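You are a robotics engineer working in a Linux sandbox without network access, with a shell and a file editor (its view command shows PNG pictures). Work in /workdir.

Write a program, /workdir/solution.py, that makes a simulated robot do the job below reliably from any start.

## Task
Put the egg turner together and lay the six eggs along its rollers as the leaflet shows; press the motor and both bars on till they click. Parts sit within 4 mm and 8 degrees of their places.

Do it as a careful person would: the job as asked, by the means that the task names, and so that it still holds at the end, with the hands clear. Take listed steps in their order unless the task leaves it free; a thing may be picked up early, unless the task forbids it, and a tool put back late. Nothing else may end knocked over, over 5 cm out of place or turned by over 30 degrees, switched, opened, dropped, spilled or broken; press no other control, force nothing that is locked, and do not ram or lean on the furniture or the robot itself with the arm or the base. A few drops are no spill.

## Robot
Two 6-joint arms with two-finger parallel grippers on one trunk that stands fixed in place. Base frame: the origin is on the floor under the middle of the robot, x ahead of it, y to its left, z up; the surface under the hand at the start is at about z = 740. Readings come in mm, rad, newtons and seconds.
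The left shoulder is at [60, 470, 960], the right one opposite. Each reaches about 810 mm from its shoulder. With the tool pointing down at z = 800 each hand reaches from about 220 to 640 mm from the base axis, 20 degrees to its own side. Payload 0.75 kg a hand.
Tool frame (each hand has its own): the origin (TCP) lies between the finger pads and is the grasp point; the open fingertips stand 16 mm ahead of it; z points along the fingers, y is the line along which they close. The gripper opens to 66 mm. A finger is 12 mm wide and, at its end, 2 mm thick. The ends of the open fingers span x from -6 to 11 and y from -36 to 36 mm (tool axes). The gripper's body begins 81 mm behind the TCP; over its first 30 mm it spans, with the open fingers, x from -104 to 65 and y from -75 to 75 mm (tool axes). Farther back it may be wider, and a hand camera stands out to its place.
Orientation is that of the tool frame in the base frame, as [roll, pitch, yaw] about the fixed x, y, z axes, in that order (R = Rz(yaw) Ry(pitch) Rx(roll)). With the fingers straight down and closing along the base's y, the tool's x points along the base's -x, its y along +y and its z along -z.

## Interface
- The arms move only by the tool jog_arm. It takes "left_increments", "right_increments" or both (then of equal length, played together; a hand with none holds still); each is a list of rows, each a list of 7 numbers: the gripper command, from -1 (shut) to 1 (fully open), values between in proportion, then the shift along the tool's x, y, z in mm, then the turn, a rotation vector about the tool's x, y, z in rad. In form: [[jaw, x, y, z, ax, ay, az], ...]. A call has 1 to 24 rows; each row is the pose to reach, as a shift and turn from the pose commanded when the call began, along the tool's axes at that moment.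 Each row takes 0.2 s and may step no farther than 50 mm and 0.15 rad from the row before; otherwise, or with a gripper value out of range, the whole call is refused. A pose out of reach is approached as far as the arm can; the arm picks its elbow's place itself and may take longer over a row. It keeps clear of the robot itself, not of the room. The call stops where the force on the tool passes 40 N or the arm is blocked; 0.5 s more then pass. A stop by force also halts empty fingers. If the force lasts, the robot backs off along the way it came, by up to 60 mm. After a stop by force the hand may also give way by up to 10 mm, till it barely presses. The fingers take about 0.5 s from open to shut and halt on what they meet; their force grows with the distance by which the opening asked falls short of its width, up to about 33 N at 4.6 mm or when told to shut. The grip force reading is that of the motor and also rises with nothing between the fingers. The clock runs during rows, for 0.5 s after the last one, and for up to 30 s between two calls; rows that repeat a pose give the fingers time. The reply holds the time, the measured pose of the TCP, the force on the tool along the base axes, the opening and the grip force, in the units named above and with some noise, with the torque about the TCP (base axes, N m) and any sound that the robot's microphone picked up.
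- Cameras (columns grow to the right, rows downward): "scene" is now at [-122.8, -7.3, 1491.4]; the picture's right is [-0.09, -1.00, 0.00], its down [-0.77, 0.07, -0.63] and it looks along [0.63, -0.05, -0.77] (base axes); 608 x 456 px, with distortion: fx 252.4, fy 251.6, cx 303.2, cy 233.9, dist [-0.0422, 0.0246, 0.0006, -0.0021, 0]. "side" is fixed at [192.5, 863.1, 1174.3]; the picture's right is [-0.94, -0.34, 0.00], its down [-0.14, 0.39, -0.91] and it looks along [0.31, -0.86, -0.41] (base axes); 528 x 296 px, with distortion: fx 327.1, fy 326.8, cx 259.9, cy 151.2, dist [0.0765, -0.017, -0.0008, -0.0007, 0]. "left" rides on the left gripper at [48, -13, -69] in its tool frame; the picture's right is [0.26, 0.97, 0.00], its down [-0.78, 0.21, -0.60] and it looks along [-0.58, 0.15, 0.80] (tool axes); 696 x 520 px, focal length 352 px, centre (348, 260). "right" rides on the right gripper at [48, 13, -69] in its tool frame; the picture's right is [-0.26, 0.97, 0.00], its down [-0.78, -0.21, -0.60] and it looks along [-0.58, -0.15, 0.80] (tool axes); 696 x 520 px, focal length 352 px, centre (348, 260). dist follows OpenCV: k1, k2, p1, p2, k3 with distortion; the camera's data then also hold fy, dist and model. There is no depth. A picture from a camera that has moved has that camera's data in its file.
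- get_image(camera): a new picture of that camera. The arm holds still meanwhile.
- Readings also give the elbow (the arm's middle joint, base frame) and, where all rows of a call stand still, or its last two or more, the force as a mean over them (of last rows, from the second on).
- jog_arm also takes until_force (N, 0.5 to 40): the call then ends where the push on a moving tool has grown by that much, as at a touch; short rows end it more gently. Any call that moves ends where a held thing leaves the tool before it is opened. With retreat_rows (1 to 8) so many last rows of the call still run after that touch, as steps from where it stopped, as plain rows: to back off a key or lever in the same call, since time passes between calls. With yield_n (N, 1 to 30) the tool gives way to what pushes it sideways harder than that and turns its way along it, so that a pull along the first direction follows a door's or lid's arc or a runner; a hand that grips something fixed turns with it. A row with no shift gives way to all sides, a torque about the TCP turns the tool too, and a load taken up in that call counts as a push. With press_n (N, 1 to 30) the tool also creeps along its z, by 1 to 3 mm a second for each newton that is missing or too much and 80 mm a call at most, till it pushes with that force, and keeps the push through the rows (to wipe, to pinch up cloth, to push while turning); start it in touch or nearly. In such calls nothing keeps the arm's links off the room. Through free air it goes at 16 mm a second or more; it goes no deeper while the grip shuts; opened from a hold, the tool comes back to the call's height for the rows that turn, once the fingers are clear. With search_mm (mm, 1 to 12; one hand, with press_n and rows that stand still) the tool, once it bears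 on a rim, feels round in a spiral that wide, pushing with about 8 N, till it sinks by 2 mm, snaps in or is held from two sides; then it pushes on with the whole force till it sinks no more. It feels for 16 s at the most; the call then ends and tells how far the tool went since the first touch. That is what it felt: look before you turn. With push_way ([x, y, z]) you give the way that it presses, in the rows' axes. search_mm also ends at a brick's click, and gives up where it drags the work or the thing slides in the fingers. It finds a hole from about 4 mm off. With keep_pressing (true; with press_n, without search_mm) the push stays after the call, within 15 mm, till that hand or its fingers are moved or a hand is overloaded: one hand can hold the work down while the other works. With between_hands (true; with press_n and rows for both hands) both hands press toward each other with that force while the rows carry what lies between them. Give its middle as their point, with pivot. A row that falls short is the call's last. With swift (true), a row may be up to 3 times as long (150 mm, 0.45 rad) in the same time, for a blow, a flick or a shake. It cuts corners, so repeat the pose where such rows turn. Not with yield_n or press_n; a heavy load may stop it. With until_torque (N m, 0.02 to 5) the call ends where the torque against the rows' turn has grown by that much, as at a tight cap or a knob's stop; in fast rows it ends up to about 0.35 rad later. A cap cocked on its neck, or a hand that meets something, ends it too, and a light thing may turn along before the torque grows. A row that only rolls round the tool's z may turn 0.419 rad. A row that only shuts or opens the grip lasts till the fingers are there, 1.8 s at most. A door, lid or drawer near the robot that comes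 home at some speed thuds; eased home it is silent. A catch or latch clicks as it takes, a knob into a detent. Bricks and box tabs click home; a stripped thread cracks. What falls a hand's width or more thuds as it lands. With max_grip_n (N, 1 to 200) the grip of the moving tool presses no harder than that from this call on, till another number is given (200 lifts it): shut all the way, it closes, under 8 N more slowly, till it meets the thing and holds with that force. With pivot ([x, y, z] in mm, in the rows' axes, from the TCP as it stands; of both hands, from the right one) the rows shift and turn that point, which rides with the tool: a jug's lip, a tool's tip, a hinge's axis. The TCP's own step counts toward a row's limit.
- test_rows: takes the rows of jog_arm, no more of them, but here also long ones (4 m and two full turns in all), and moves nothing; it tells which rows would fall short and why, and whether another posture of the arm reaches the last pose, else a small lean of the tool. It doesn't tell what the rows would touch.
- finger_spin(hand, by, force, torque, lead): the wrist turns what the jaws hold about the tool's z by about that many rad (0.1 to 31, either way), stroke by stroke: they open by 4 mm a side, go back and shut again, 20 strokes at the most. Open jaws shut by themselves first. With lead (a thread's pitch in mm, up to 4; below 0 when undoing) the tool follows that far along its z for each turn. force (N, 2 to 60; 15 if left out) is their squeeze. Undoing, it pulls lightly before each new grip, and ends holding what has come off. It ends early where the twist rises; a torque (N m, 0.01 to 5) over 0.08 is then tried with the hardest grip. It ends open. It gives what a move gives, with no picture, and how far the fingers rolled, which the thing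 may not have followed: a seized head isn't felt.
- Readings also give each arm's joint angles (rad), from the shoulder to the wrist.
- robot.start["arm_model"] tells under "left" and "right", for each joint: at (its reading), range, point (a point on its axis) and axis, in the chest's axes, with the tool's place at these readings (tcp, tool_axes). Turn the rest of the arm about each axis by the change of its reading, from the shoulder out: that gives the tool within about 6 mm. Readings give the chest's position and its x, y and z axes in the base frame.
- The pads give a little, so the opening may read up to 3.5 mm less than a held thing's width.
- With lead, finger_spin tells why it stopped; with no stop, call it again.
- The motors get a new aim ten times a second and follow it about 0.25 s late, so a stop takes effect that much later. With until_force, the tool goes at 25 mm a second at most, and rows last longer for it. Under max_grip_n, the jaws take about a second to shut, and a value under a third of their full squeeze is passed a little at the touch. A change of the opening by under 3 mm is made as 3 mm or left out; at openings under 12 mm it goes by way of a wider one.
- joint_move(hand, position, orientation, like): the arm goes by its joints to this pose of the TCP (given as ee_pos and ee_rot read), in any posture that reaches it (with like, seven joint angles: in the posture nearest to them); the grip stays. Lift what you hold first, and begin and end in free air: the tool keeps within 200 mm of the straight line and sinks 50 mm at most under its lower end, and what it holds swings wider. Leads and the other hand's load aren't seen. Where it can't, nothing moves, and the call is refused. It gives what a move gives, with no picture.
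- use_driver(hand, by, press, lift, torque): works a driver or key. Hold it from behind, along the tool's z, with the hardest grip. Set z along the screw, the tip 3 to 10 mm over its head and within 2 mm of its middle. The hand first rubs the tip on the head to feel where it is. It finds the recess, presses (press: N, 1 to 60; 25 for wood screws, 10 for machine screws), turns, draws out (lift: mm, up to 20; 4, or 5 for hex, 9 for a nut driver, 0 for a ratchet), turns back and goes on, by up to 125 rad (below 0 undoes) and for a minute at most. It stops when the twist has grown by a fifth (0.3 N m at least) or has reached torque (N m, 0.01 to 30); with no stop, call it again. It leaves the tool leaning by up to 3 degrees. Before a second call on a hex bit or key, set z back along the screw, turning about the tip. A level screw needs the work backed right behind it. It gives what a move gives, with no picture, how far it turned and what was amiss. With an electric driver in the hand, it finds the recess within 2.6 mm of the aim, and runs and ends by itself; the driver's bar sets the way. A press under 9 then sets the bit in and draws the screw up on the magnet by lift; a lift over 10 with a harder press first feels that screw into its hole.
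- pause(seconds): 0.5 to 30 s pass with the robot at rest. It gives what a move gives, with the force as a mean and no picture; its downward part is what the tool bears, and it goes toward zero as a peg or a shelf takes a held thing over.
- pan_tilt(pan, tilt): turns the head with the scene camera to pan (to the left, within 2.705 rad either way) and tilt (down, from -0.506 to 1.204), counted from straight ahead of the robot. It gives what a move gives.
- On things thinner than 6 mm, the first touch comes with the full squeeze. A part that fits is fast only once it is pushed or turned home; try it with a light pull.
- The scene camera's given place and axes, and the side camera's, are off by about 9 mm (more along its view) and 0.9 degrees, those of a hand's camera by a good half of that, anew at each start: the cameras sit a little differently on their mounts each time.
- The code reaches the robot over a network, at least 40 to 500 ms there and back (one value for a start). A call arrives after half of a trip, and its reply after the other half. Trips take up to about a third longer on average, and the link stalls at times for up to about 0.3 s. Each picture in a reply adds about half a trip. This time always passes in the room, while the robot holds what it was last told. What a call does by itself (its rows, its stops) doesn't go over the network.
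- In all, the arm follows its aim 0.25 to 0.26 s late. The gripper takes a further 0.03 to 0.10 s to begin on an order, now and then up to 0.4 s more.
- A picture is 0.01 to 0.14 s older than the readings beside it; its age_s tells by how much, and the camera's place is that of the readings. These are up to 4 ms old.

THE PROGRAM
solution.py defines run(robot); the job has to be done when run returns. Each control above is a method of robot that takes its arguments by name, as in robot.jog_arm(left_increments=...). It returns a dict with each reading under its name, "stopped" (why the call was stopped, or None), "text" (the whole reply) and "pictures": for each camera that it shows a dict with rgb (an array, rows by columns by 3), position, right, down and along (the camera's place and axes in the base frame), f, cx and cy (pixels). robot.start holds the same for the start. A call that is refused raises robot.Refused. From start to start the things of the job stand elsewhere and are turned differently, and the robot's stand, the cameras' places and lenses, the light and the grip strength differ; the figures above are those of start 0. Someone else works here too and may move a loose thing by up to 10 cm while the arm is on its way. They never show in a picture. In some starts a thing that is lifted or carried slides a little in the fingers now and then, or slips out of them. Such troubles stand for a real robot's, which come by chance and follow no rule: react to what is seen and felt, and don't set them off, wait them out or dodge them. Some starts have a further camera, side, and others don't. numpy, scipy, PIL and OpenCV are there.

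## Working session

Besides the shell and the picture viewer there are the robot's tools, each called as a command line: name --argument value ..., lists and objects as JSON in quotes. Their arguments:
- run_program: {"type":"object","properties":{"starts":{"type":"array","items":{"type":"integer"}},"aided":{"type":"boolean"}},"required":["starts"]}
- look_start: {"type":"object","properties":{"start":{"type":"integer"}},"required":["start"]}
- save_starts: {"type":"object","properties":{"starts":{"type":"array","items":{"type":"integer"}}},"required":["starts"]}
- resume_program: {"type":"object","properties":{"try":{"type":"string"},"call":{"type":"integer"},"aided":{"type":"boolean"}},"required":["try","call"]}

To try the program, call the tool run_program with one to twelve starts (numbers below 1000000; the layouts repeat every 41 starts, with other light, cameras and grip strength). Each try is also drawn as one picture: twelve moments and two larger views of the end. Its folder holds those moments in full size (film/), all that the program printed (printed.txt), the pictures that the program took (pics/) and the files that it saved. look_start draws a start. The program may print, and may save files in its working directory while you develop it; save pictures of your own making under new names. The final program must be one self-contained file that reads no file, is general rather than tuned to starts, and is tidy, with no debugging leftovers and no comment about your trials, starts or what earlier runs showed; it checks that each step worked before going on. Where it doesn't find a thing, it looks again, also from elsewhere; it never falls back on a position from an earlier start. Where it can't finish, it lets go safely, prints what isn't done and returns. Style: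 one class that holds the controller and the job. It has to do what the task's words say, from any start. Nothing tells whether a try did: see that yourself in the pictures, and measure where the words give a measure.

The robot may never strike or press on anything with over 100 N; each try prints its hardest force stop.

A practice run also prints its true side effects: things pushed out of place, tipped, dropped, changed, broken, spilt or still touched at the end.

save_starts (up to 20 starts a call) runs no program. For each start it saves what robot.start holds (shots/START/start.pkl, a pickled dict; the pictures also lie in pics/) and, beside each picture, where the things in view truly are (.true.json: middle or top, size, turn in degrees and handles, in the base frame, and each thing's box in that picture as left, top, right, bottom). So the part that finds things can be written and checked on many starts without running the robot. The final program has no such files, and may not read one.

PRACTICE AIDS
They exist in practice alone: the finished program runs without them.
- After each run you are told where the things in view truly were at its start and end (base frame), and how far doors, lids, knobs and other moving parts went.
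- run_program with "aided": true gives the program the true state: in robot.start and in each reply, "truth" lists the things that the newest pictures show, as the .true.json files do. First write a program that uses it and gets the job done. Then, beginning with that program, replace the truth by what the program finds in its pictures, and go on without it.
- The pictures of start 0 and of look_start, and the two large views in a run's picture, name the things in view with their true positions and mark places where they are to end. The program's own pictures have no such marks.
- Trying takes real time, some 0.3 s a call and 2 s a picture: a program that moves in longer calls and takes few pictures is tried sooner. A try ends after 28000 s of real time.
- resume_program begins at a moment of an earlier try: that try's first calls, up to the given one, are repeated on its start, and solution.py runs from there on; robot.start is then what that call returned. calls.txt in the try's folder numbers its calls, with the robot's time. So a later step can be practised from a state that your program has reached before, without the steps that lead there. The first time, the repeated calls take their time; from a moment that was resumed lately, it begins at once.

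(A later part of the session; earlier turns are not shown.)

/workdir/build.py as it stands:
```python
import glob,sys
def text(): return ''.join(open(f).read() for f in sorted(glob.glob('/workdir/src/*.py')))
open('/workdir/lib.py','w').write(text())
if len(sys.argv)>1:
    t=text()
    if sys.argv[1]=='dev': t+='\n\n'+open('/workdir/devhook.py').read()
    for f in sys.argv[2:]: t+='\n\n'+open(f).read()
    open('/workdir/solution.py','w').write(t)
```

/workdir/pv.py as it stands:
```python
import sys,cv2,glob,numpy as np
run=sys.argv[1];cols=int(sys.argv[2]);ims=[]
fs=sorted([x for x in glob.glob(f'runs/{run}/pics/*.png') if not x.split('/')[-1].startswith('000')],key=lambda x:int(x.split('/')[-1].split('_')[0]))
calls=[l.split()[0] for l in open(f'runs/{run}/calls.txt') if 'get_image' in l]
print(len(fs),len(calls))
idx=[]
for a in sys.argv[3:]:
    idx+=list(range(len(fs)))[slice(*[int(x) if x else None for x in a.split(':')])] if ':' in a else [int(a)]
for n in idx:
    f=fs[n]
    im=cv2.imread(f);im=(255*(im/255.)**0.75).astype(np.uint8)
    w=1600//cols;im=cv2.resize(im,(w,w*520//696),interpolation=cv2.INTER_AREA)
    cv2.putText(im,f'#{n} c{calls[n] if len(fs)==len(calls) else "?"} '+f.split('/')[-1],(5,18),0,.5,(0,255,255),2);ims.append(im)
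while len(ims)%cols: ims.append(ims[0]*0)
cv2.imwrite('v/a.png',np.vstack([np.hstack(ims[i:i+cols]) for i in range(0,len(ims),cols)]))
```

View /workdir/v/a.png

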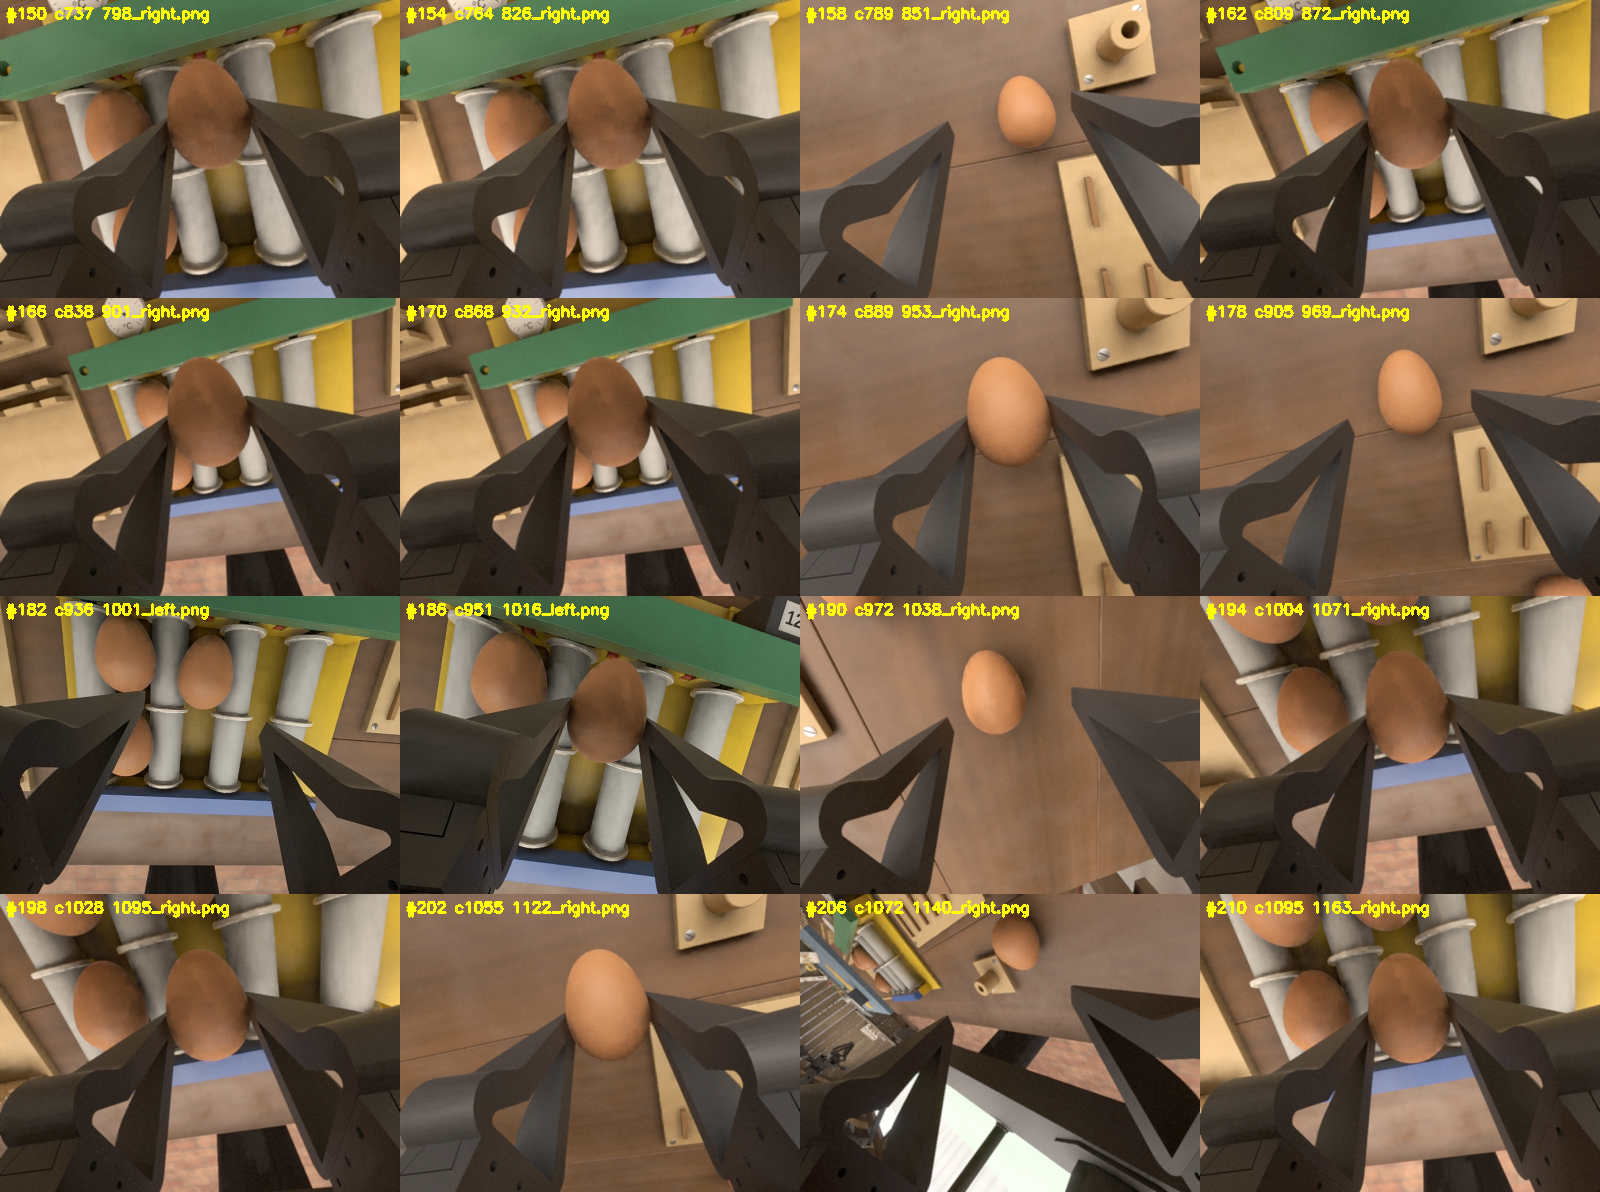

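```bash
cd /workdir && python pv.py 042_start615 4 216:292:5
```

```text
292 292
```

View /workdir/v/a.png

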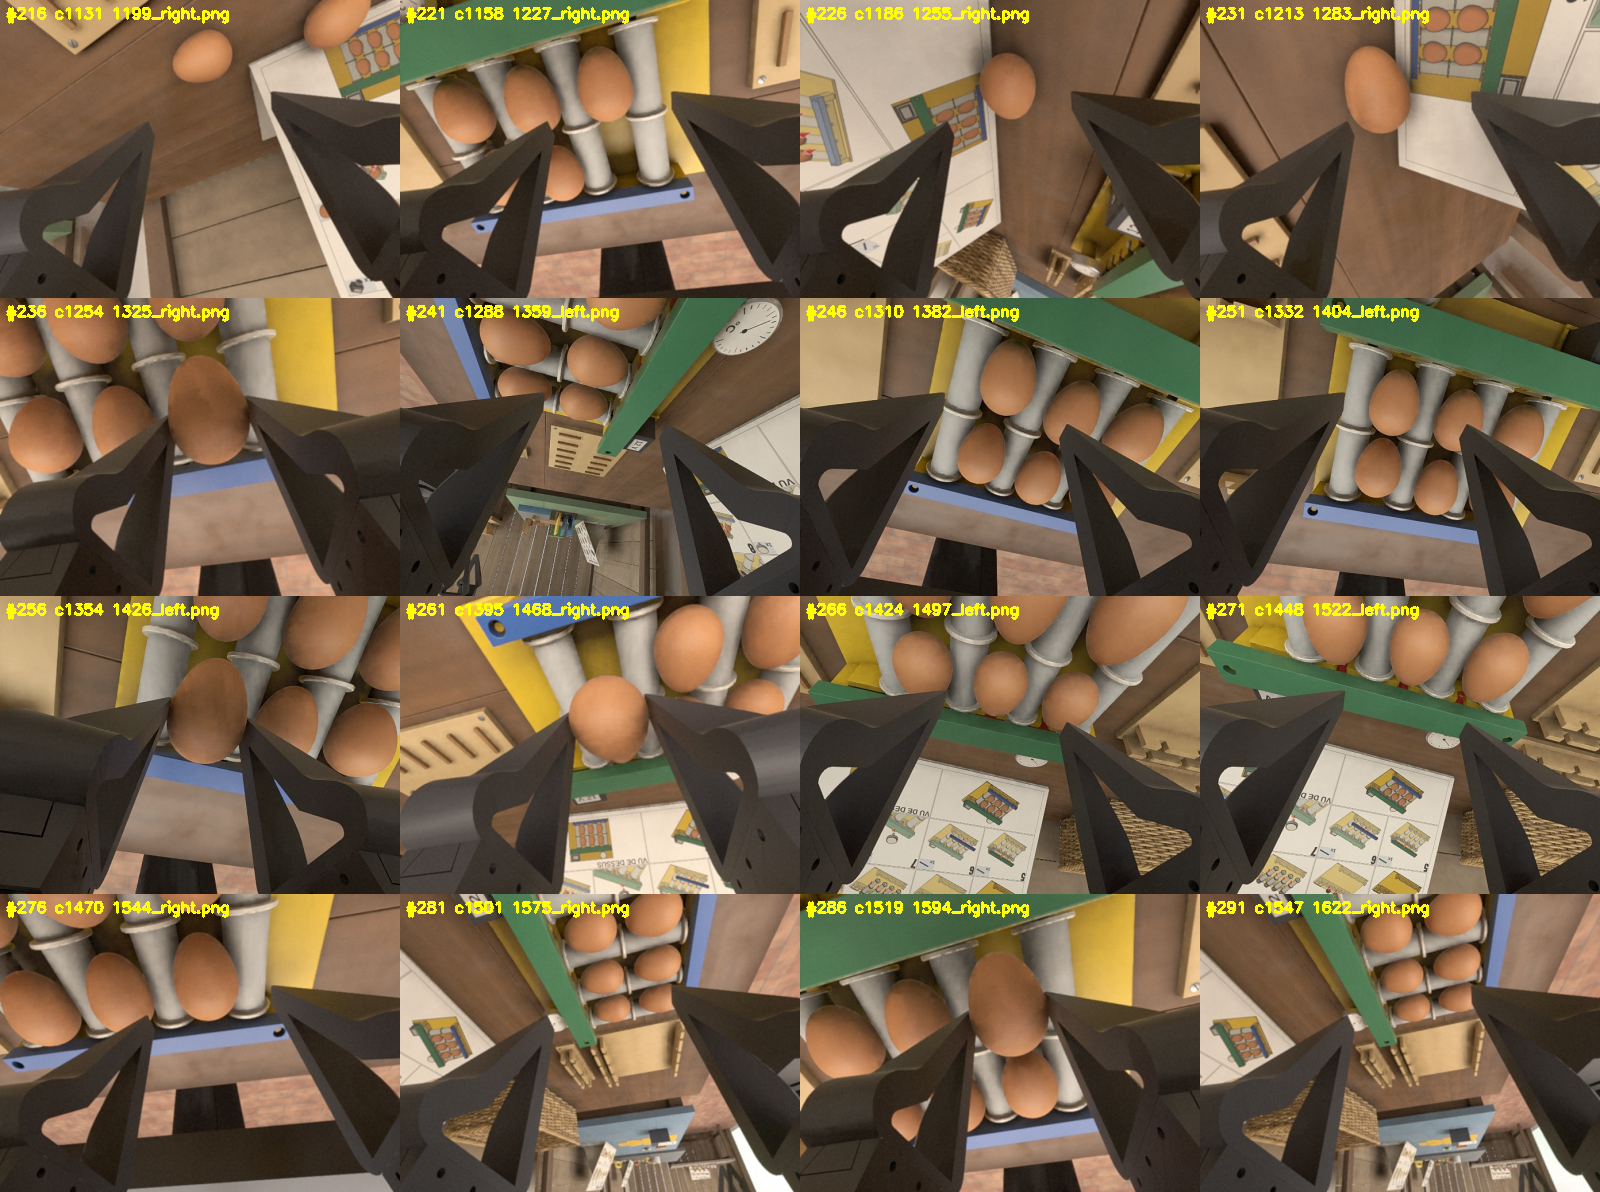

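```bash
cd /workdir && cat src/f_kinds.py; cat devhook.py
```

```text
# ---------------------------------------------------------------- the kinds of part and how to take them

def pitched(degrees):
    return spin(Y * np.radians(degrees))


def grips(point, closing, leans, depth, width, cost=0.0, lean_cost=0.0, pointing=-Z, rough=False):
    """Grasps whose fingertips reach depth beyond point, leaning about the closing line, with the camera either side.

    A rough grasp only serves to move a part to where it can be taken well.
    """
    found = []
    for lean, side in product(leans, (-1, 1)):
        ahead, across = spin(closing * np.radians(lean)) @ pointing, side * closing
        axes = np.c_[np.cross(across, ahead), across, ahead]
        found.append(Record(at=pose(point + ahead * depth - axes @ PAD, axes), width=width, rough=rough,
                            cost=cost + lean_cost * (lean / 30) ** 2))
    return found


def bar_grips(half_width):
    """Upright grasps, deep or shallow, and slanting ones for a bar that lies close before the robot's deck."""
    found = [grasp for y in (0, -20, 20, -40, 40, -56, 56) for lean in range(-40, 41, 10) for grasp in grips(
        np.array([0, y, 4.5 + abs(lean) / 12]), X, [lean], 0, 2 * half_width, (y / 35) ** 2, 0.2)]
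    for y, (height, cost) in product((0, -30, 30), ((7, 1.5), (9, 4))):
        found += grips(np.array([0, y, height]), X, [0], 0, 2 * half_width, (y / 35) ** 2 + cost)
    for y, rise in product((0, -30, 30), (1.5, 2.3, 3, 3.6)):
        slant = spin(Y * np.arctan2(rise, half_width))
        found += grips(np.array([0, y, 3.2 + 1.5 * rise]), slant @ X, [0], 0, 2 * np.hypot(half_width, rise),
                       (y / 35) ** 2 + rise ** 2 / 3, pointing=slant @ -Z, rough=True)
    return found


def kind(name, model, colour, seats, grasps, rests, engage, most_drop, **options):
    """Rests are the poses in which a part lies on the table. It meets its seat from engage mm above it."""
    defaults = dict(round=False, flip=None, force=200, clicks=False, least_drop=0.5, leeway=4, lean=0.02, askew=0.12, stable=1,
                    noise=0.07, yaw_step=30, middle=np.zeros(3), body=model, long=False,
                    asides=((0, 0), (0, 0), (0, 1.2), (0, -1.2), (1.2, 0), (-1.2, 0), (0, 2.2), (0, -2.2)))
    own = Record(name=name, model=model, colour=colour, seats=seats, grasps=grasps, rests=rests, engage=engage,
                 most_drop=most_drop, **{**defaults, **options})
    rolls = [pose(axes=spin(X * roll)) for roll in np.radians(np.arange(0, 360, 7.5) if own.round else [0])]
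    own.turns = np.array(rolls + ([own.flip @ roll for roll in rolls] if own.flip is not None else []))
    own.skin = np.concatenate([points[::len(points) // 90 + 1] for points in (
        outline(own.body, Y * 1e4)[0], outline(own.body, Z * 1e4)[0], own.body.corners)])
    return own


HALF_TURN = pose(axes=spin(Z * np.pi))
IDLER = kind(
    "idler gear", shape(rod(-13, 13, 4), rod(-5.5, 5.5, 15.25)), "red", body=shape(rod(-13, 13, 4), rod(-5.5, 5.5, 13.4)),
    seats=[pose((GEAR_LINE, y, AXLE_HEIGHT)) for y in SLOTS[1::2]],
    grasps=grips(np.zeros(3), X, [0], -6, 11) + grips(np.zeros(3), X, [0], -9, 11, 0.8)
    + grips(np.zeros(3), Y, range(-50, 51, 10), 2.5, 27, 0.8, 0.1)
    + [grasp for skew, depth, width, cost in ((25, 6, 26, 8), (50, 6, 26, 8), (75, 6, 26, 8), (10, 0, 26, 14), (35, 0, 26, 16),
                                              (75, -8, 14, 12), (58, -7, 18, 18))
       for grasp in grips(np.zeros(3), spin(Z * np.radians(skew)) @ Y, range(10, 180, 20), depth, width, cost, rough=True)],
    rests=[pose(Z * 13.4), pose(Z * 12.4, pitched(49))], engage=23, most_drop=13, round=True, flip=HALF_TURN, yaw_step=20,
    lean=0.12, noise=0.2)
ROLLER = kind(
    "roller", build_roller(), "white",
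    seats=[pose((GEAR_LINE - 76.1, y, AXLE_HEIGHT)) for y in SLOTS[::2]],
    grasps=[grasp for x, leans in ((10, [0]), (-26, [0]), (18, [-15, 15]), (-34, [-15, 15]), (25, [-30, 30]),
                                   (-41, [-30, 30]), (38, [0]), (-54, [0]))
            for grasp in grips(X * x, Y, leans, 5, 28, (x / 45) ** 2, 0.3)] + grips(X * 76.1, X, [0], -6, 11, 8, rough=True),
    rests=[pose(Z * 18), pose(Z * AXLE_HEIGHT)], engage=24, most_drop=8, round=True, yaw_step=5, lean=0.06, askew=0.044)
MOTOR = kind(
    "motor", build_motor(), "black",
    seats=[pose((91.8, MOTOR_SLOT, FLOOR))],
    grasps=[grasp for lean in (-50, -45, *range(-40, 41, 10), 45, 50)
            for grasp in grips(np.array([lean / 8, 0, 29 + abs(lean) / 8]), Y, [lean], 4, 44, 0, 0.2)
            + grips(np.array([lean / 5, 0, 37]), Y, [lean], 4, 44, 1.5, 0.2)
            + grips(np.array([0, -lean / 5, 35 + abs(lean) / 25]), X, [lean], 2, 34, 0.8, 0.2)],
    rests=[pose()], engage=29, most_drop=2, clicks=True, yaw_step=20, middle=Z * 33)
GEAR_BAR, FRONT_BAR = (kind(
    name, build_bar(half_width, pegs), colour,
    seats=[pose(np.mean(pegs, 0))],
    grasps=bar_grips(half_width),
    rests=[pose()], engage=12, most_drop=2, flip=HALF_TURN, clicks=True, yaw_step=4, middle=Z * 10, long=True, leeway=5.5,
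    askew=0.048, asides=((0, 0), (0, 1.8), (0, -1.8), (0, 0), (0, 3.4), (0, -3.4), (1.2, 0), (-1.2, 0), (0, 5), (0, -5)))
    for name, half_width, pegs, colour in (("wide bar", 15, FAR_PEGS, "green"), ("narrow bar", 8.1, NEAR_PEGS, "blue")))
THERMOMETER = kind(
    "thermometer", build_thermometer(), "white",
    seats=[upright(*TUBE, 35.6)],
    grasps=grips(X * 6, Y, range(0, 181, 10), 3.5, 40, pointing=-X),
    rests=[upright(0, 0, 25), pose(Z * 20), pose(Z * 12, pitched(90)), pose(Z * 16.8, pitched(-33))], stable=2,
    engage=26, most_drop=14, round=True, middle=X * 6, leeway=10, lean=0.1, askew=0.3, noise=0.2)
EGG = kind(
    "egg", build_egg(), "shell",
    seats=[pose((x, y, 47)) for x in (7.3, -58.4) for y in SLOTS[1::2]],
    grasps=grips(X * -3, Y, range(-50, 51, 10), 4, 40, 0, 0.3) + grips(X * -3, Y, range(-50, 51, 10), 2.2, 40, 1, 0.3)
    + grips(np.zeros(3), X, [0], 4, 53, 1, rough=True)
    + [grasp for skew in np.radians([20, 45, 68, 79, 101, 112, 135, 160]) for grasp in grips(
        np.zeros(3), spin(Z * skew) @ Y, [-45, 45], 5.5, 40 + 13 * np.sin(skew) ** 2, 4 + 4 * np.sin(2 * skew) ** 2, rough=True)],
    rests=[pose(Z * 19.8)], engage=14, most_drop=3.5, round=True, force=9, least_drop=1)
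KINDS = (IDLER, ROLLER, MOTOR, GEAR_BAR, FRONT_BAR, THERMOMETER, EGG)
FRAME_KIND = kind("frame", FRAME, "yellow", [], [], [pose()], 0, 0, yaw_step=5, middle=Z * FLOOR)
HOLDERS_KIND = kind("holders", HOLDERS, "wood", [], [], [pose()], 0, 0, yaw_step=360, middle=Z * FLOOR)


def upturned(own, at):
    """Of the poses that a round part shows alike, the one whose z is nearest to up."""
    return pose(at[:3, 3], along(at[:3, 0], Z if abs(at[2, 0]) < 0.95 else -X)) if own.round else at


def misfit(own, at, goal):
    """The step from a part's pose to the nearest pose that looks like the goal."""
    steps = [offset(at, end) for end in ([goal] if own.flip is None else [goal, goal @ own.flip])]
    if own.round:
        ways = [goal[:3, 0]] if own.flip is None else [goal[:3, 0], -goal[:3, 0]]
        steps = [np.r_[steps[0][:3], unit(np.cross(at[:3, 0], way)) * np.arccos(np.clip(at[:3, 0] @ way, -1, 1))] for way in ways]
    return min(steps, key=lambda step: np.linalg.norm(step[3:]))


def seat_of(own, at, frame):
    """The number of the seat in which a part lies, if any. One that clicks may still stand proud of it."""
    for k, seat in enumerate(own.seats):
        step = misfit(own, at, frame @ seat)
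        if np.linalg.norm(step[:2]) < 3.2 and -(7 if own.clicks else 4) < step[2] < 4 and np.linalg.norm(step[3:]) < own.askew:
            return k
    return None
# ---- dev hook
import re, os, pickle, time, traceback, copy, resource
np.set_printoptions(precision=1, suppress=True, linewidth=200)
cv2.setNumThreads(1)
_ALL = {k.name: k for k in (*KINDS, FRAME_KIND, HOLDERS_KIND)}
_L = dict(calls=0, views=[], fits=[], t=0, log=open('log.txt', 'w'), depth=0)
def _log(*a): print('  ' * _L['depth'] + ' '.join(map(str, a)), file=_L['log'], flush=True)
class _Robot:
    def __init__(s, r): s.r = r; s.start = r.start; s.Refused = r.Refused
    def __getattr__(s, n):
        f = getattr(s.r, n)
        def g(**k):
            _L['calls'] += 1
            rep = f(**k); _L['t'] = rep.get('t', _L['t']); _L['truth'] = rep.get('truth') or _L.get('truth')
            if n != 'get_image':
                h = 'left' if 'left_increments' in k or k.get('hand') == 'left' else 'right'
                lines = [l for l in rep['text'].split('\n') if not re.match(r'(t:|(left|right)(_| joints allow)|chest|head|stopped)', l)]
                _log('#%d' % _L['calls'], n, h[0], len(k.get(h + '_increments', ())), 'F', np.array(rep.get(h + '_mean force', rep[h + '_ft_force'])), 'w', rep[h + '_grip_width'], rep[h + '_grasp_force'], (rep['stopped'] or '')[:110], ' | '.join(lines)[:200])
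            return rep
        return g
def _things(e): return [dict(kind=t.kind.name, **{k: copy.deepcopy(v) for k, v in vars(t).items() if k not in ('kind', 'drawn')}) for t in e.things]
def _dump(e, name):
    st = {k: v for k, v in vars(e).items() if k not in ('robot', 'things', 'arms') and not callable(v)}
    st['tall'] = st['tall'].astype(np.float16)
    import gzip
    pickle.dump(dict(st=st, things=_things(e), arms={a.hand: {k: v for k, v in vars(a).items() if k != 'held'} for a in e.arms}, calls=_L['calls']), gzip.open(name, 'wb', 1))
def _restore(e, name):
    import gzip
    d = pickle.load((gzip.open if open(name, 'rb').read(2) == b'\x1f\x8b' else open)(name, 'rb')); vars(e).update(d['st']); _L['calls'] = d['calls']; e.tall = e.tall.astype(np.float32)
    e.things = []
    for t in d['things']:
        n = thing_of(_ALL[t['kind']], t['at']); vars(n).update({k: v for k, v in t.items() if k != 'kind' and not (k == 'tried' and len(v) != len(n.tried))}); e.things.append(n)
    for a in e.arms: vars(a).update(d['arms'][a.hand])
def _short(x):
    if isinstance(x, np.ndarray) and x.shape == (4, 4): return '<%s t%d>' % (x[:3, 3], np.degrees(np.arccos(np.clip(-x[2, 2], -1, 1))))
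    if isinstance(x, np.ndarray): return str(x) if x.size < 8 else 'arr'
    if isinstance(x, Record):
        if hasattr(x, 'grasp'): return 'move(%s %s %s g%d c%.1f pick%.1f o%.0f place%.1f l%.1f)' % (x.arm.hand, _short(x.thing), x.goal[:3, 3], x.grasp, x.cost, x.pick.cost, x.pick.opening, x.place.cost, x.place.lift) + (' seat%s' % x.seat)
        if hasattr(x, 'hand'): return x.hand
        if hasattr(x, 'kind'): return '%s%s' % (x.kind.name, x.at[:3, 3])
        if hasattr(x, 'rgb'): return 'V%d' % x.n
        if hasattr(x, 'name'): return x.name
        if hasattr(x, 'tool'): return 'way(%s c%.1f o%.0f l%.1f)' % (_short(x.tool), x.cost, x.opening, x.lift)
        return 'rec'
    if isinstance(x, (list, tuple)): return '[' + ','.join(map(_short, x)) + ']'
    return '%.2f' % x if isinstance(x, float) else str(x)
def _trace(name):
    f = getattr(EggTurner, name)
    def g(s, *a, **k):
        _log(name, *map(_short, a), '(t=%.0f)' % _L['t'] if _L['depth'] < 2 else '')
        _L['depth'] += 1
        try:
            r = f(s, *a, **k)
            if name in ('glide', 'travel'): d = offset(a[1], s.tool(a[0])); _log('miss', d[:3], d[3:] * 1000)
            elif r is not None: _log('->', _short(r))
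            return r
        except Trouble as t:
            _log('!!', t); raise
        except ValueError:
            _log('!! VALUE', traceback.format_exc()); raise
        finally: _L['depth'] -= 1
    setattr(EggTurner, name, g)
for _n, _f in list(vars(EggTurner).items()):
    if callable(_f) and not isinstance(_f, staticmethod) and _n not in ('__init__', 'take_readings', 'tool', 'play', 'follow', 'ground', 'bulk', 'others', 'look', 'vantage', 'solve_arms', 'calibrate_mount', 'park', 'rise', 'set_frame', 'swing', 'go', 'parts', 'undone', 'filled', 'clicked', 'check_grip', 'free_hands', 'draw_up', 'take_aim', 'way_down', 'ways_down', 'work', 'advance', 'resting', 'above', 'correct', 'allowed', 'attempt', 'next_step', 'size_up', 'look_from', 'see_around', 'backed_off') and not _n.startswith('_'): _trace(_n)
_att = EggTurner.attempt
def _att2(s, step, *a):
    r = _att(s, step, *a)
    if r is not None: _log('!! STEP', type(r).__name__, str(r)[:200], ''.join(traceback.format_exception(r))[-900:] if not isinstance(r, Trouble) else '')
    return r
EggTurner.attempt = _att2
_look = EggTurner.look
def _look2(s, a):
    v = _look(s, a); v.n = len(_L['views'])
    os.makedirs('views', exist_ok=True); cv2.imwrite('views/%d.png' % v.n, v.rgb)
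    _L['views'].append(dict(hand=a.hand, camera=v.camera, mount=a.mount, opening=a.opening, things=_things(s), read=v.read, call=_L['calls'], held=a.held and a.held.thing.kind.name, table=a.table, truth=_L.get('truth')))
    _log('look V%d' % v.n); return v
EggTurner.look = _look2
_refit = refit
def refit(own, at, views, others, *a, **k):
    r = _refit(own, at, views, others, *a, **k); d = offset(at, r.at)
    names = {id(x.model): n for n, x in _ALL.items()}
    _L['fits'].append(dict(kind=own.name, start=at, at=r.at, views=[v.n for v in views], score=r.score, count=r.count, args=a, others=[(names[id(m)], p) for m, p in others]))
    _log('refit F%d' % (len(_L['fits']) - 1), own.name, 'V%d' % views[-1].n, 's%.2f n%d' % (r.score, r.count), d[:3], np.degrees(d[3:])); return r
_axis = true_axis
def true_axis(own, at, views, others):
    r = _axis(own, at, views, others); _log('AXIS', r[:3, 3], 'down %.0f -> %.0f' % tuple(-np.degrees(np.arcsin([at[2, 0], r[2, 0]]))), 'yaw %.0f' % np.degrees(np.arctan2(r[1, 0], r[0, 0])), _tr(own, r)); return r
_pointed = pointed
def pointed(at, views, others):
    r = _pointed(at, views, others)
    if r[:3, 0] @ at[:3, 0] < 0: _log('TURNED ROUND')
    return r
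def _tr(own, at):
    key = {'egg': 'pullet', 'wide bar': 'wide', 'narrow bar': 'narrow'}.get(own.name, own.name)
    ts = [t for t in _L.get('truth') or [] if key in t['name']]
    if not ts: return ''
    t = min(ts, key=lambda t: np.linalg.norm(t['centre'] - at[:3, 3]))
    h = t['foot_top_z'][1] - t['foot_top_z'][0]; c = abs(np.cos(np.radians(t['tilt']))); s = np.sqrt(1 - c * c)
    p = np.linspace(0, min(s, .7), 300); H = 39.4 * (c + np.sqrt(np.maximum(s * s - p * p, 0))) + 53 * p
    return 'TRUE %s yaw %d tilt %d' % ([int(x) for x in t['centre']], t['yaw'], t['tilt']) + (' pitch %.0f' % np.degrees(np.arcsin(p[np.argmin(abs(H[:np.argmax(H) + 1] - h))])) if own is EGG else '')
_see = EggTurner.see_part
def _see2(s, thing, views, slack):
    r = _see(s, thing, views, slack); _log('SEEN', r, _short(thing), 'x', thing.at[:3, 0].round(2).tolist(), 'seat', thing.seat, _tr(thing.kind, thing.at)); return r
EggTurner.see_part = _see2
_plan = plan
_fe = fetch_early
def fetch_early(*a):
    _dump(_L['e'], 'state%d.pkl' % _L['calls']); t0 = time.process_time(); m = _fe(*a)
    if m: _log('PLAN at call', _L['calls'], 'EARLY', _short(m), '%.1fs' % (time.process_time() - t0))
    return m
def plan(own, things, *a):
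    t0 = time.process_time()
    m = _plan(own, things, *a); _log('PLAN at call', _L['calls'], own.name, _short(m), '%.1fs' % (time.process_time() - t0)); return m
_sa = EggTurner.solve_arms
def _sa2(s, sg):
    r = _sa(s, sg)
    if len(sg) > 10: _log('SOLVE', len(sg), r[0][:3, 3], r[1][:3, 3], [(a.zero * 1000, a.base) for a in s.arms], 'res', np.median([np.linalg.norm(x.weight @ offset(r[x.target], pose_for(x.arm, x.read) @ x.arm.mount @ x.at)) for x in sg]).round(1))
    return r
EggTurner.solve_arms = _sa2
_fp = EggTurner.find_parts
def _fp2(s, views):
    _fp(s, views)
    for t in s.things[2:]:
        if t.seat is None: _log('FOUND', _short(t), 'x', t.at[:3, 0].round(2).tolist(), _tr(t.kind, t.at))
EggTurner.find_parts = _fp2
_bo = EggTurner.backed_off
def _bo2(s, arm, at):
    r = _bo(s, arm, at)
    if r[2, 3] > at[2, 3] + 1: _log('BACKED', _short(at), _short(r))
    return r
EggTurner.backed_off = _bo2
_sl = slid_along
def slid_along(own, at, view):
    r = _sl(own, at, view)
    if r: _log('SLID', own.name, r, 'V%d' % view.n)
    return r
def run(robot):
    e = _L['e'] = EggTurner(_Robot(robot)); t0 = time.process_time()
    try:
        if os.path.exists('/workdir/resume.txt'):
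            _restore(e, open('/workdir/resume.txt').read().strip())
        e.work()
    except Exception:
        _log(traceback.format_exc()); print(traceback.format_exc()[-250:])
    finally:
        print('calls', _L['calls'], 'views', len(_L['views']), 't', _L['t'], 'cpu %.0f' % (time.process_time() - t0), 'MB', resource.getrusage(resource.RUSAGE_SELF).ru_maxrss // 1024)
        pickle.dump(dict(views=_L['views'], fits=_L['fits'], things=_things(e)), open('data.pkl', 'wb'))
```

```bash
cd /workdir && cat > fin.py <<'EOF'
import sys,cv2,glob,numpy as np
ims=[]
for run in sys.argv[1:]:
  for d in sorted(glob.glob(f'runs/{run}*'),key=lambda x:int(x.split('start')[1])):
    fs=sorted([x for x in glob.glob(d+'/pics/*.png')],key=lambda x:int(x.split('/')[-1].split('_')[0]))
    for f in fs[-2:]:
        im=cv2.imread(f)[:330,120:620];im=(255*(im/255.)**0.75).astype(np.uint8)
        cv2.putText(im,d.split('start')[1],(5,18),0,.7,(0,255,255),2);ims.append(im)
while len(ims)%4: ims.append(ims[0]*0)
cv2.imwrite('v/a.png',np.vstack([np.hstack(ims[i:i+4]) for i in range(0,len(ims),4)]))
EOF
python fin.py 042; cp solution.py old/final042.py; python build.py dev
```

```text
(no output)
```

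View /workdir/v/a.png

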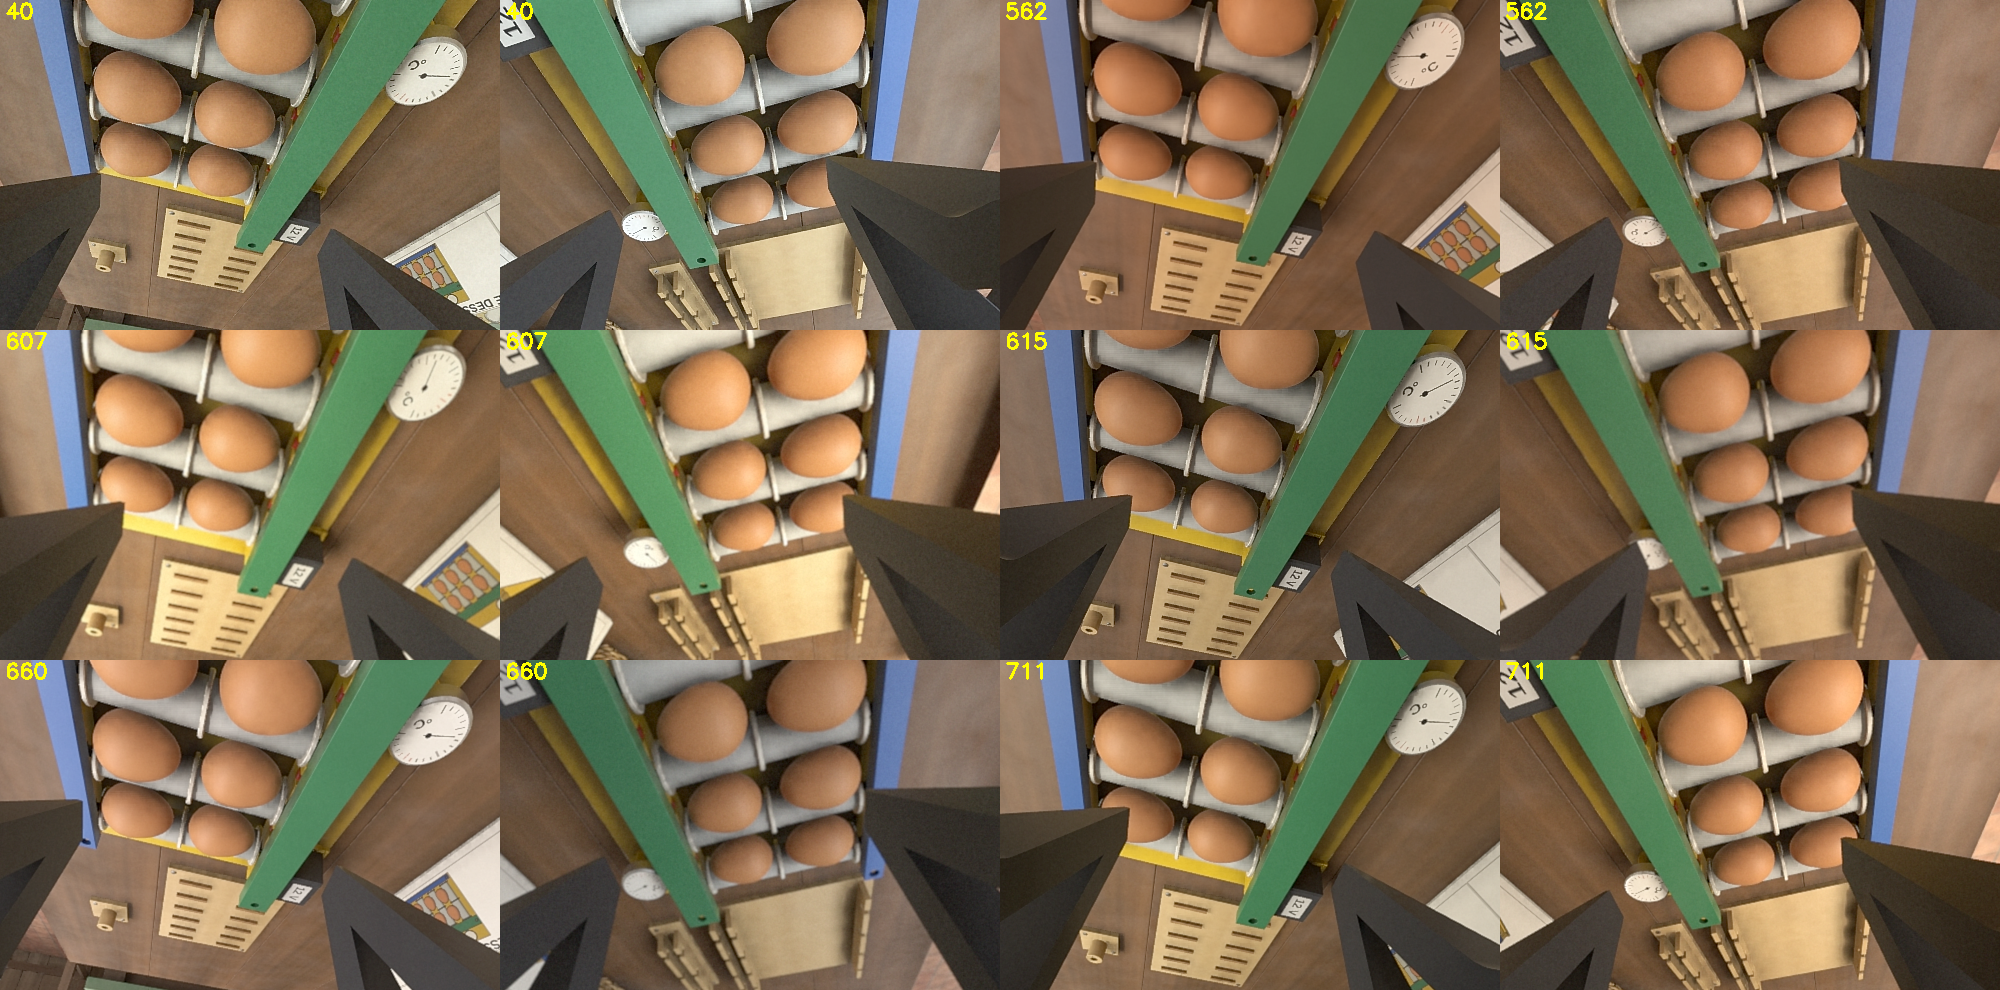

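run_program --starts '[615]' --aided true

```text
start 615: the program ran to its end; ended at 4438 s after 2228 calls; force stops 0; side effects: none; picture: runs/043_start615/film.png
truly, at the start (base frame, mm): egg roller middle [443.0, 347.0, 768.0], turned -90.0 degrees; egg roller middle [443.0, 299.0, 768.0], turned -90.0 degrees; egg roller middle [443.0, 251.0, 768.0], turned -90.0 degrees; egg roller middle [443.0, 203.0, 768.0], turned -90.0 degrees; idler gear middle [647.0, 330.0, 753.0], turned 36.0 degrees; idler gear middle [549.0, 427.0, 753.0], turned 37.0 degrees; idler gear middle [603.0, 415.0, 753.0], turned -67.0 degrees; dial thermometer middle [387.0, -300.0, 758.0], turned 163.0 degrees; pullet egg middle [469.0, -204.0, 768.0], turned -90.0 degrees; pullet egg middle [634.0, -286.0, 760.0], turned 170.0 degrees; pullet egg middle [527.0, -336.0, 767.0], turned 108.0 degrees; pullet egg middle [689.0, -367.0, 760.0], turned 3.0 degrees; pullet egg middle [670.0, -171.0, 759.0], turned 152.0 degrees; pullet egg middle [533.0, -462.0, 760.0], turned -1.0 degrees; turner motor middle [337.0, -447.0, 761.0], turned 148.0 degrees; wide gear bar middle [306.0, 0.0, 747.0], turned -92.0 degrees
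truly, at the end (base frame, mm): egg roller middle [447.0, 44.0, 768.0], turned 89.0 degrees; egg roller middle [447.0, -12.0, 768.0], turned -91.0 degrees; egg roller middle [448.0, 100.0, 768.0], turned -91.0 degrees; egg roller middle [446.0, -69.0, 768.0], turned -91.0 degrees; idler gear middle [522.0, 70.0, 768.0], turned -91.0 degrees; idler gear middle [522.0, -42.0, 768.0], turned 89.0 degrees; idler gear middle [523.0, 14.0, 768.0], turned -91.0 degrees; dial thermometer middle [560.0, 74.0, 769.0], turned 129.0 degrees; pullet egg middle [470.0, 71.0, 786.0], turned -91.0 degrees; pullet egg middle [468.0, -41.0, 786.0], turned -91.0 degrees; pullet egg middle [469.0, 15.0, 786.0], turned -91.0 degrees; pullet egg middle [404.0, 16.0, 786.0], turned -91.0 degrees; pullet egg middle [404.0, -40.0, 786.0], turned -84.0 degrees; pullet egg middle [407.0, 72.0, 786.0], turned -91.0 degrees; turner motor middle [543.0, -98.0, 769.0], turned -91.0 degrees; wide gear bar middle [521.0, 0.0, 792.0], turned -91.0 degrees
Trouble: the motor does not go into its place
Trouble: the motor does not go into its place
Trouble: the motor does not go into its place
Trouble: the motor does not go into its place
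Trouble: the motor does not go into its place
Trouble: the thermometer is not where it was
Trouble: the egg does not go into its place
Trouble: the egg does not go into its place
Trouble: the egg does not go into its place
Trouble: the egg does not go into its place
Trouble: the egg does not go into its place
Trouble: the egg does not go into its place
Trouble: the fingers met something beside the egg
Trouble: the fingers met something beside the egg
Done.
calls 2228 views 395 t 4437.8 cpu 219 MB 387
```

```bash
cd /workdir && rm -rf runs/042_*/pics runs/043*/pics; L=runs/043_start615/log.txt; grep -n "SOLVE" $L | tail -3; grep -n "place right\|^ *lower\|!!" $L | head -5; awk '/^ *lower /{a=$0;getline;while($0!~/-> /)getline; print NR, a, $0}' $L | awk '{$1=$1};1' | sed -n 1,70p | cut -c1-110
```

```text
144:  SOLVE 56 [470.4  -1.1 740. ] [470.3  -1.  740. ] [(array([ -8.4,   3.8,  -2.7,  41.4, -44.9, -82. ]), array([-1.5,  3.1,  2.2])), (array([-16.5,  -5.8,   3.5,  41.2,   0.9, -14.1]), array([ 1.5, -3.1,  3.6]))] res 1.8
145:  SOLVE 56 [470.3  -1.3 740. ] [470.1  -1.3 740. ] [(array([ -7.8,   3.7,  -2.4,  41.5, -44.9, -81.8]), array([-1.3,  3.1,  2.3])), (array([-16.7,  -6.5,   4.8,  40.9,   0.1, -13.9]), array([ 1.3, -3.1,  3.6]))] res 1.7
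214:  lower left <[553.4 423.7 775.3] t0> (t=202)
253:  lower left <[528.6 -29.  793.7] t52> (t=224)
314:  lower left <[607.9 420.  774.7] t7> (t=254)
355:  lower left <[528.6  25.5 791.9] t30> (t=275)
426:  lower left <[646.6 322.5 773.7] t15> (t=311)
218 lower left <[553.4 423.7 775.3] t0> (t=202) -> -0.38
257 lower left <[528.6 -29. 793.7] t52> (t=224) -> 0.49
318 lower left <[607.9 420. 774.7] t7> (t=254) -> -0.38
362 lower left <[528.6 25.5 791.9] t30> (t=275) -> 0.11
430 lower left <[646.6 322.5 773.7] t15> (t=311) -> -0.77
479 lower left <[529. 80.1 792.7] t22> (t=341) -> -0.12
586 lower left <[408.6 201.4 778.5] t14> (t=409) -> -0.03
631 lower left <[411. -67.8 776.9] t21> (t=431) -> 0.61
694 lower left <[427.2 298.1 780.1] t0> (t=462) -> -0.74
742 lower left <[430.3 -12.3 777.9] t15> (t=487) -> 0.57
797 lower left <[427.5 347. 780.1] t0> (t=515) -> -1.12
839 lower left <[429.1 42.1 778. ] t7> (t=537) -> 0.61
893 lower left <[462.9 250.8 779.4] t0> (t=561) -> -0.48
934 lower left <[466.4 96.5 778.3] t0> (t=581) -> 0.55
1048 lower right <[ 337.8 -450.1 782. ] t20> (t=631) -> -0.04
1098 lower right <[ 548.4 -100.2 785.6] t19> (t=659) -> 5.16
1125 lower right <[ 547.9 -100.6 785.5] t18> (t=670) -> 5.24
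1158 lower right <[547.4 -99.6 785.5] t18> (t=684) -> 5.49
1193 lower right <[ 547. -102.2 785.5] t20> (t=699) -> 5.01
1223 lower right <[ 548.2 -101. 785.5] t19> (t=711) -> 5.00
1253 lower right <[ 546.2 -100.5 785.5] t19> (t=726) -> 5.10
1291 lower right <[547.1 -98.4 785.7] t20> (t=742) -> 7.98
1323 lower right <[ 546.8 -102.9 785.5] t20> (t=756) -> 5.01
1379 lower right <[ 402.9 -440.7 777.1] t21> -> 4.62
1425 lower right <[ 400.8 -441.6 782. ] t10> (t=806) -> -0.01
1476 lower right <[ 548.5 -101. 784.9] t10> (t=837) -> 5.58
1512 lower right <[ 548.4 -100.9 784.9] t10> (t=852) -> 5.32
1542 lower right <[548.3 -99.8 784.9] t10> (t=865) -> 5.19
1574 lower right <[ 547.9 -102.2 784.9] t10> (t=879) -> 5.47
1601 lower right <[ 549.1 -101. 784.8] t10> (t=891) -> 5.27
1643 lower right <[ 546.8 -101.1 784.9] t10> (t=909) -> 5.51
1675 lower right <[547.7 -98.9 784.8] t10> (t=923) -> 8.28
1720 lower right <[ 547.5 -103.3 784.8] t10> (t=944) -> 5.39
1761 lower right <[ 400.5 -440.7 777.1] t10> -> 3.83
1807 lower right <[ 405.3 -441.8 782.1] t30> (t=992) -> -0.87
1852 lower right <[ 544.1 -101.4 785.9] t29> (t=1019) -> 6.22
1893 lower right <[ 544.2 -101.5 785.7] t30> (t=1038) -> 6.55
1919 lower right <[ 544.2 -100.2 786.6] t30> (t=1049) -> 5.92
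1953 lower right <[ 544.2 -102.5 786.6] t30> (t=1063) -> 5.29
1988 lower right <[ 545.4 -101.5 786.5] t30> (t=1079) -> 5.84
2014 lower right <[ 543. -101.4 786.6] t30> (t=1089) -> 6.40
2048 lower right <[544.3 -99.3 786.5] t30> (t=1104) -> 6.06
2071 lower right <[ 544.2 -103.6 786.4] t30> (t=1113) -> 5.73
2118 lower right <[ 404.7 -440.8 776.1] t30> -> 4.48
2164 lower right <[ 404.2 -441.2 787.7] t20> (t=1159) -> -0.61
2213 lower right <[ 545. -101.5 790.4] t19> (t=1187) -> 5.15
2240 lower right <[ 544.8 -101.4 790.3] t19> (t=1199) -> 5.65
2264 lower right <[ 544.7 -100.2 790.3] t20> (t=1210) -> 5.16
2313 lower right <[ 544.5 -102.5 790.4] t20> (t=1233) -> 5.11
2339 lower right <[ 545.8 -101.4 790.4] t20> (t=1244) -> 5.12
2374 lower right <[ 543.4 -101.4 790.4] t20> (t=1261) -> 5.24
2411 lower right <[543.9 -99.3 790.1] t21> (t=1277) -> 7.96
2446 lower right <[ 544.1 -103.7 790.3] t21> (t=1292) -> 4.49
2493 lower right <[ 404. -440.7 781.8] t21> -> 4.49
2545 lower right <[ 401.8 -440.6 788.8] t10> (t=1340) -> 0.69
2599 lower right <[ 545.8 -101.4 792.3] t9> (t=1371) -> 5.46
2625 lower right <[ 545.9 -101.4 792.3] t9> (t=1382) -> 5.21
2652 lower right <[ 545.7 -100.2 792.2] t10> (t=1394) -> 5.59
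2687 lower right <[ 544.9 -102.9 792.2] t10> (t=1410) -> 5.51
2717 lower right <[ 546.1 -101.8 792.3] t9> (t=1424) -> 7.54
2744 lower right <[ 543.6 -101.7 792.3] t9> (t=1435) -> 5.73
2781 lower right <[544. -99.8 791.9] t11> (t=1451) -> 12.36
2813 lower right <[ 543.2 -104.3 791.4] t16> (t=1466) -> 5.22
2854 lower right <[ 402.9 -440.7 783.1] t16> -> 4.62
2900 lower right <[ 394.2 -427.5 788.1] t20> (t=1513) -> -1.01
2950 lower right <[ 554.7 -115.8 791.9] t19> (t=1539) -> 4.10
2977 lower right <[ 554.6 -115.8 791.6] t19> (t=1550) -> 4.11
3004 lower right <[ 554.7 -114.6 792.1] t19> (t=1562) -> 3.70
3044 lower right <[ 550.4 -111.3 805. ] t18> -> 6.79
3267 lower right <[307.1 -34.4 760.1] t19> (t=1719) -> 0.29
```

```bash
cd /workdir && sed -n 330,420p src/m_arm.py; for r in runs/041_*; do grep SOLVE $r/log.txt | tail -1 | cut -c1-330; done
```

```text
            view.blocked = blind_spots(view.arm.mount, FULL_OPENING)

    def set_up(self):
        """Calibrate on the frame and then on the racks too, which lie to both sides, and map what stands on the table."""
        close, wide = self.calibrate(), self.overview()
        frame = thing_of(FRAME_KIND, self.frame)
        holders = search(HOLDERS_KIND, 1, wide, [frame], np.ones(CELLS.shape[:2], bool), LIKELY)
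        if not holders:
            raise Trouble("the racks are not to be seen")
        fixtures = [frame, *holders]
        for reaches in ((12, 6, 3, 3), (5, 3, 3)):
            self.correct(close + wide)
            sightings = []
            for view, (target, thing) in product(close + wide, enumerate(fixtures)):
                found = fit(thing.kind.model, thing.at, [view], (8, 8, 8, 0.02, 0.02, 0.02), reaches)
                found = fit(thing.kind.model, found.at, [view], (30, 30, 30, 0.1, 0.1, 0.1), (3, 3))
                if found.score > 0.68 and found.count > 200:
                    sightings.append(sighting(view, target, found))
            frame.at, holders[0].at = self.solve_arms(sightings)
        self.correct(wide)
        for arm in self.arms:
            before_deck = pose((230, self.frame[1, 3] + 150 * arm.side, TABLE + 25), leaning(0, 0, arm.side * np.pi / 2))
            off = offset(forward(arm.hand, joints_for(arm, before_deck)), before_deck)
            arm.deck = DECK + np.maximum(off[[0, 2]], -4) + 3
        self.frame, self.things, self.tall = frame.at, fixtures, tall_things(wide, frame.at[0, 3] + 170)
        self.find_parts(wide)
  SOLVE 56 [469.7  -1.3 740. ] [469.6  -1.2 740. ] [(array([-33.8,  -1.9,   1.8,  94. , -12.3,  18.6]), array([0.4, 1.9, 2.5])), (array([  1.8,   1. ,  -2. ,  -1.1, -24.4,  40.5]), array([-0.4, -1.9,  0.5]))] res 1.4
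  SOLVE 54 [469.2 -99.8 740. ] [469.2 -99.7 740. ] [(array([-10.6,   3.1, -10.2,  20.9,   5.8,  16.5]), array([ 0.1, -0.1,  0.3])), (array([ 12.4,   4.2,  -4.3, -31.2, -14.3, -62.2]), array([-0.2,  0.1,  0.6]))] res 1.7
  SOLVE 56 [477.3 100.6 740. ] [477.2 100.7 740. ] [(array([ -5.6,   8.4, -16.3,   1.4, -28. ,  53.4]), array([ 0.2, -1.2, -0.2])), (array([ 14.6,  -0.3,  -2.2, -35.2, -61.3, -16.7]), array([-0.2,  1.2, -0.9]))] res 1.6
  SOLVE 56 [416.2 -51.1 740. ] [416.2 -51.1 740. ] [(array([  6.6,   7.4, -16.5,  -5.9,  -2.6, -16.5]), array([-1.3,  0.4, -0.4])), (array([-12.6,   1.1,   6.2,  21.9,   4.2,  17.7]), array([ 1.4, -0.4,  2.3]))] res 2.0
  SOLVE 56 [ 463.  -100.3  740. ] [ 463.  -100.2  740. ] [(array([-12.6,   5.9,  -7.6,  24. ,  42.6,  11.5]), array([0.6, 0.2, 2. ])), (array([ 19.2,  -2.3,   0.4, -45.8,   4.9,  40.6]), array([-0.6, -0.2, -1. ]))] res 1.6
  SOLVE 54 [ 463.9 -103.4  740. ] [ 463.9 -103.4  740. ] [(array([-17.6,   5.9, -10. ,  64.9,  13.3,  -5.8]), array([-0.3,  1.5,  1.9])), (array([  1. ,   2.5,  -6.6, -14.7,  30.2,  29.7]), array([ 0.3, -1.5, -0.6]))] res 1.6
  SOLVE 54 [ 466.9 -103.6  740. ] [ 466.9 -103.6  740. ] [(array([  2.8,  10.7, -13.3,   3.4, -14.2,  54.5]), array([-1.8, -0.8,  1.7])), (array([ 12.7,   1.4,   2.3, -55.1,   4.7, -34.1]), array([1.8, 0.8, 0.5]))] res 2.0
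  SOLVE 56 [414.2 -51.4 740. ] [414.2 -51.3 740. ] [(array([ 11.1,   6.1,  -8.4, -24.8,   4.2,  13.5]), array([-0.9, -0.7,  1.1])), (array([-4. , -3.4,  3. ,  1. , 16.6, 54.3]), array([0.9, 0.7, 0.2]))] res 1.5
```

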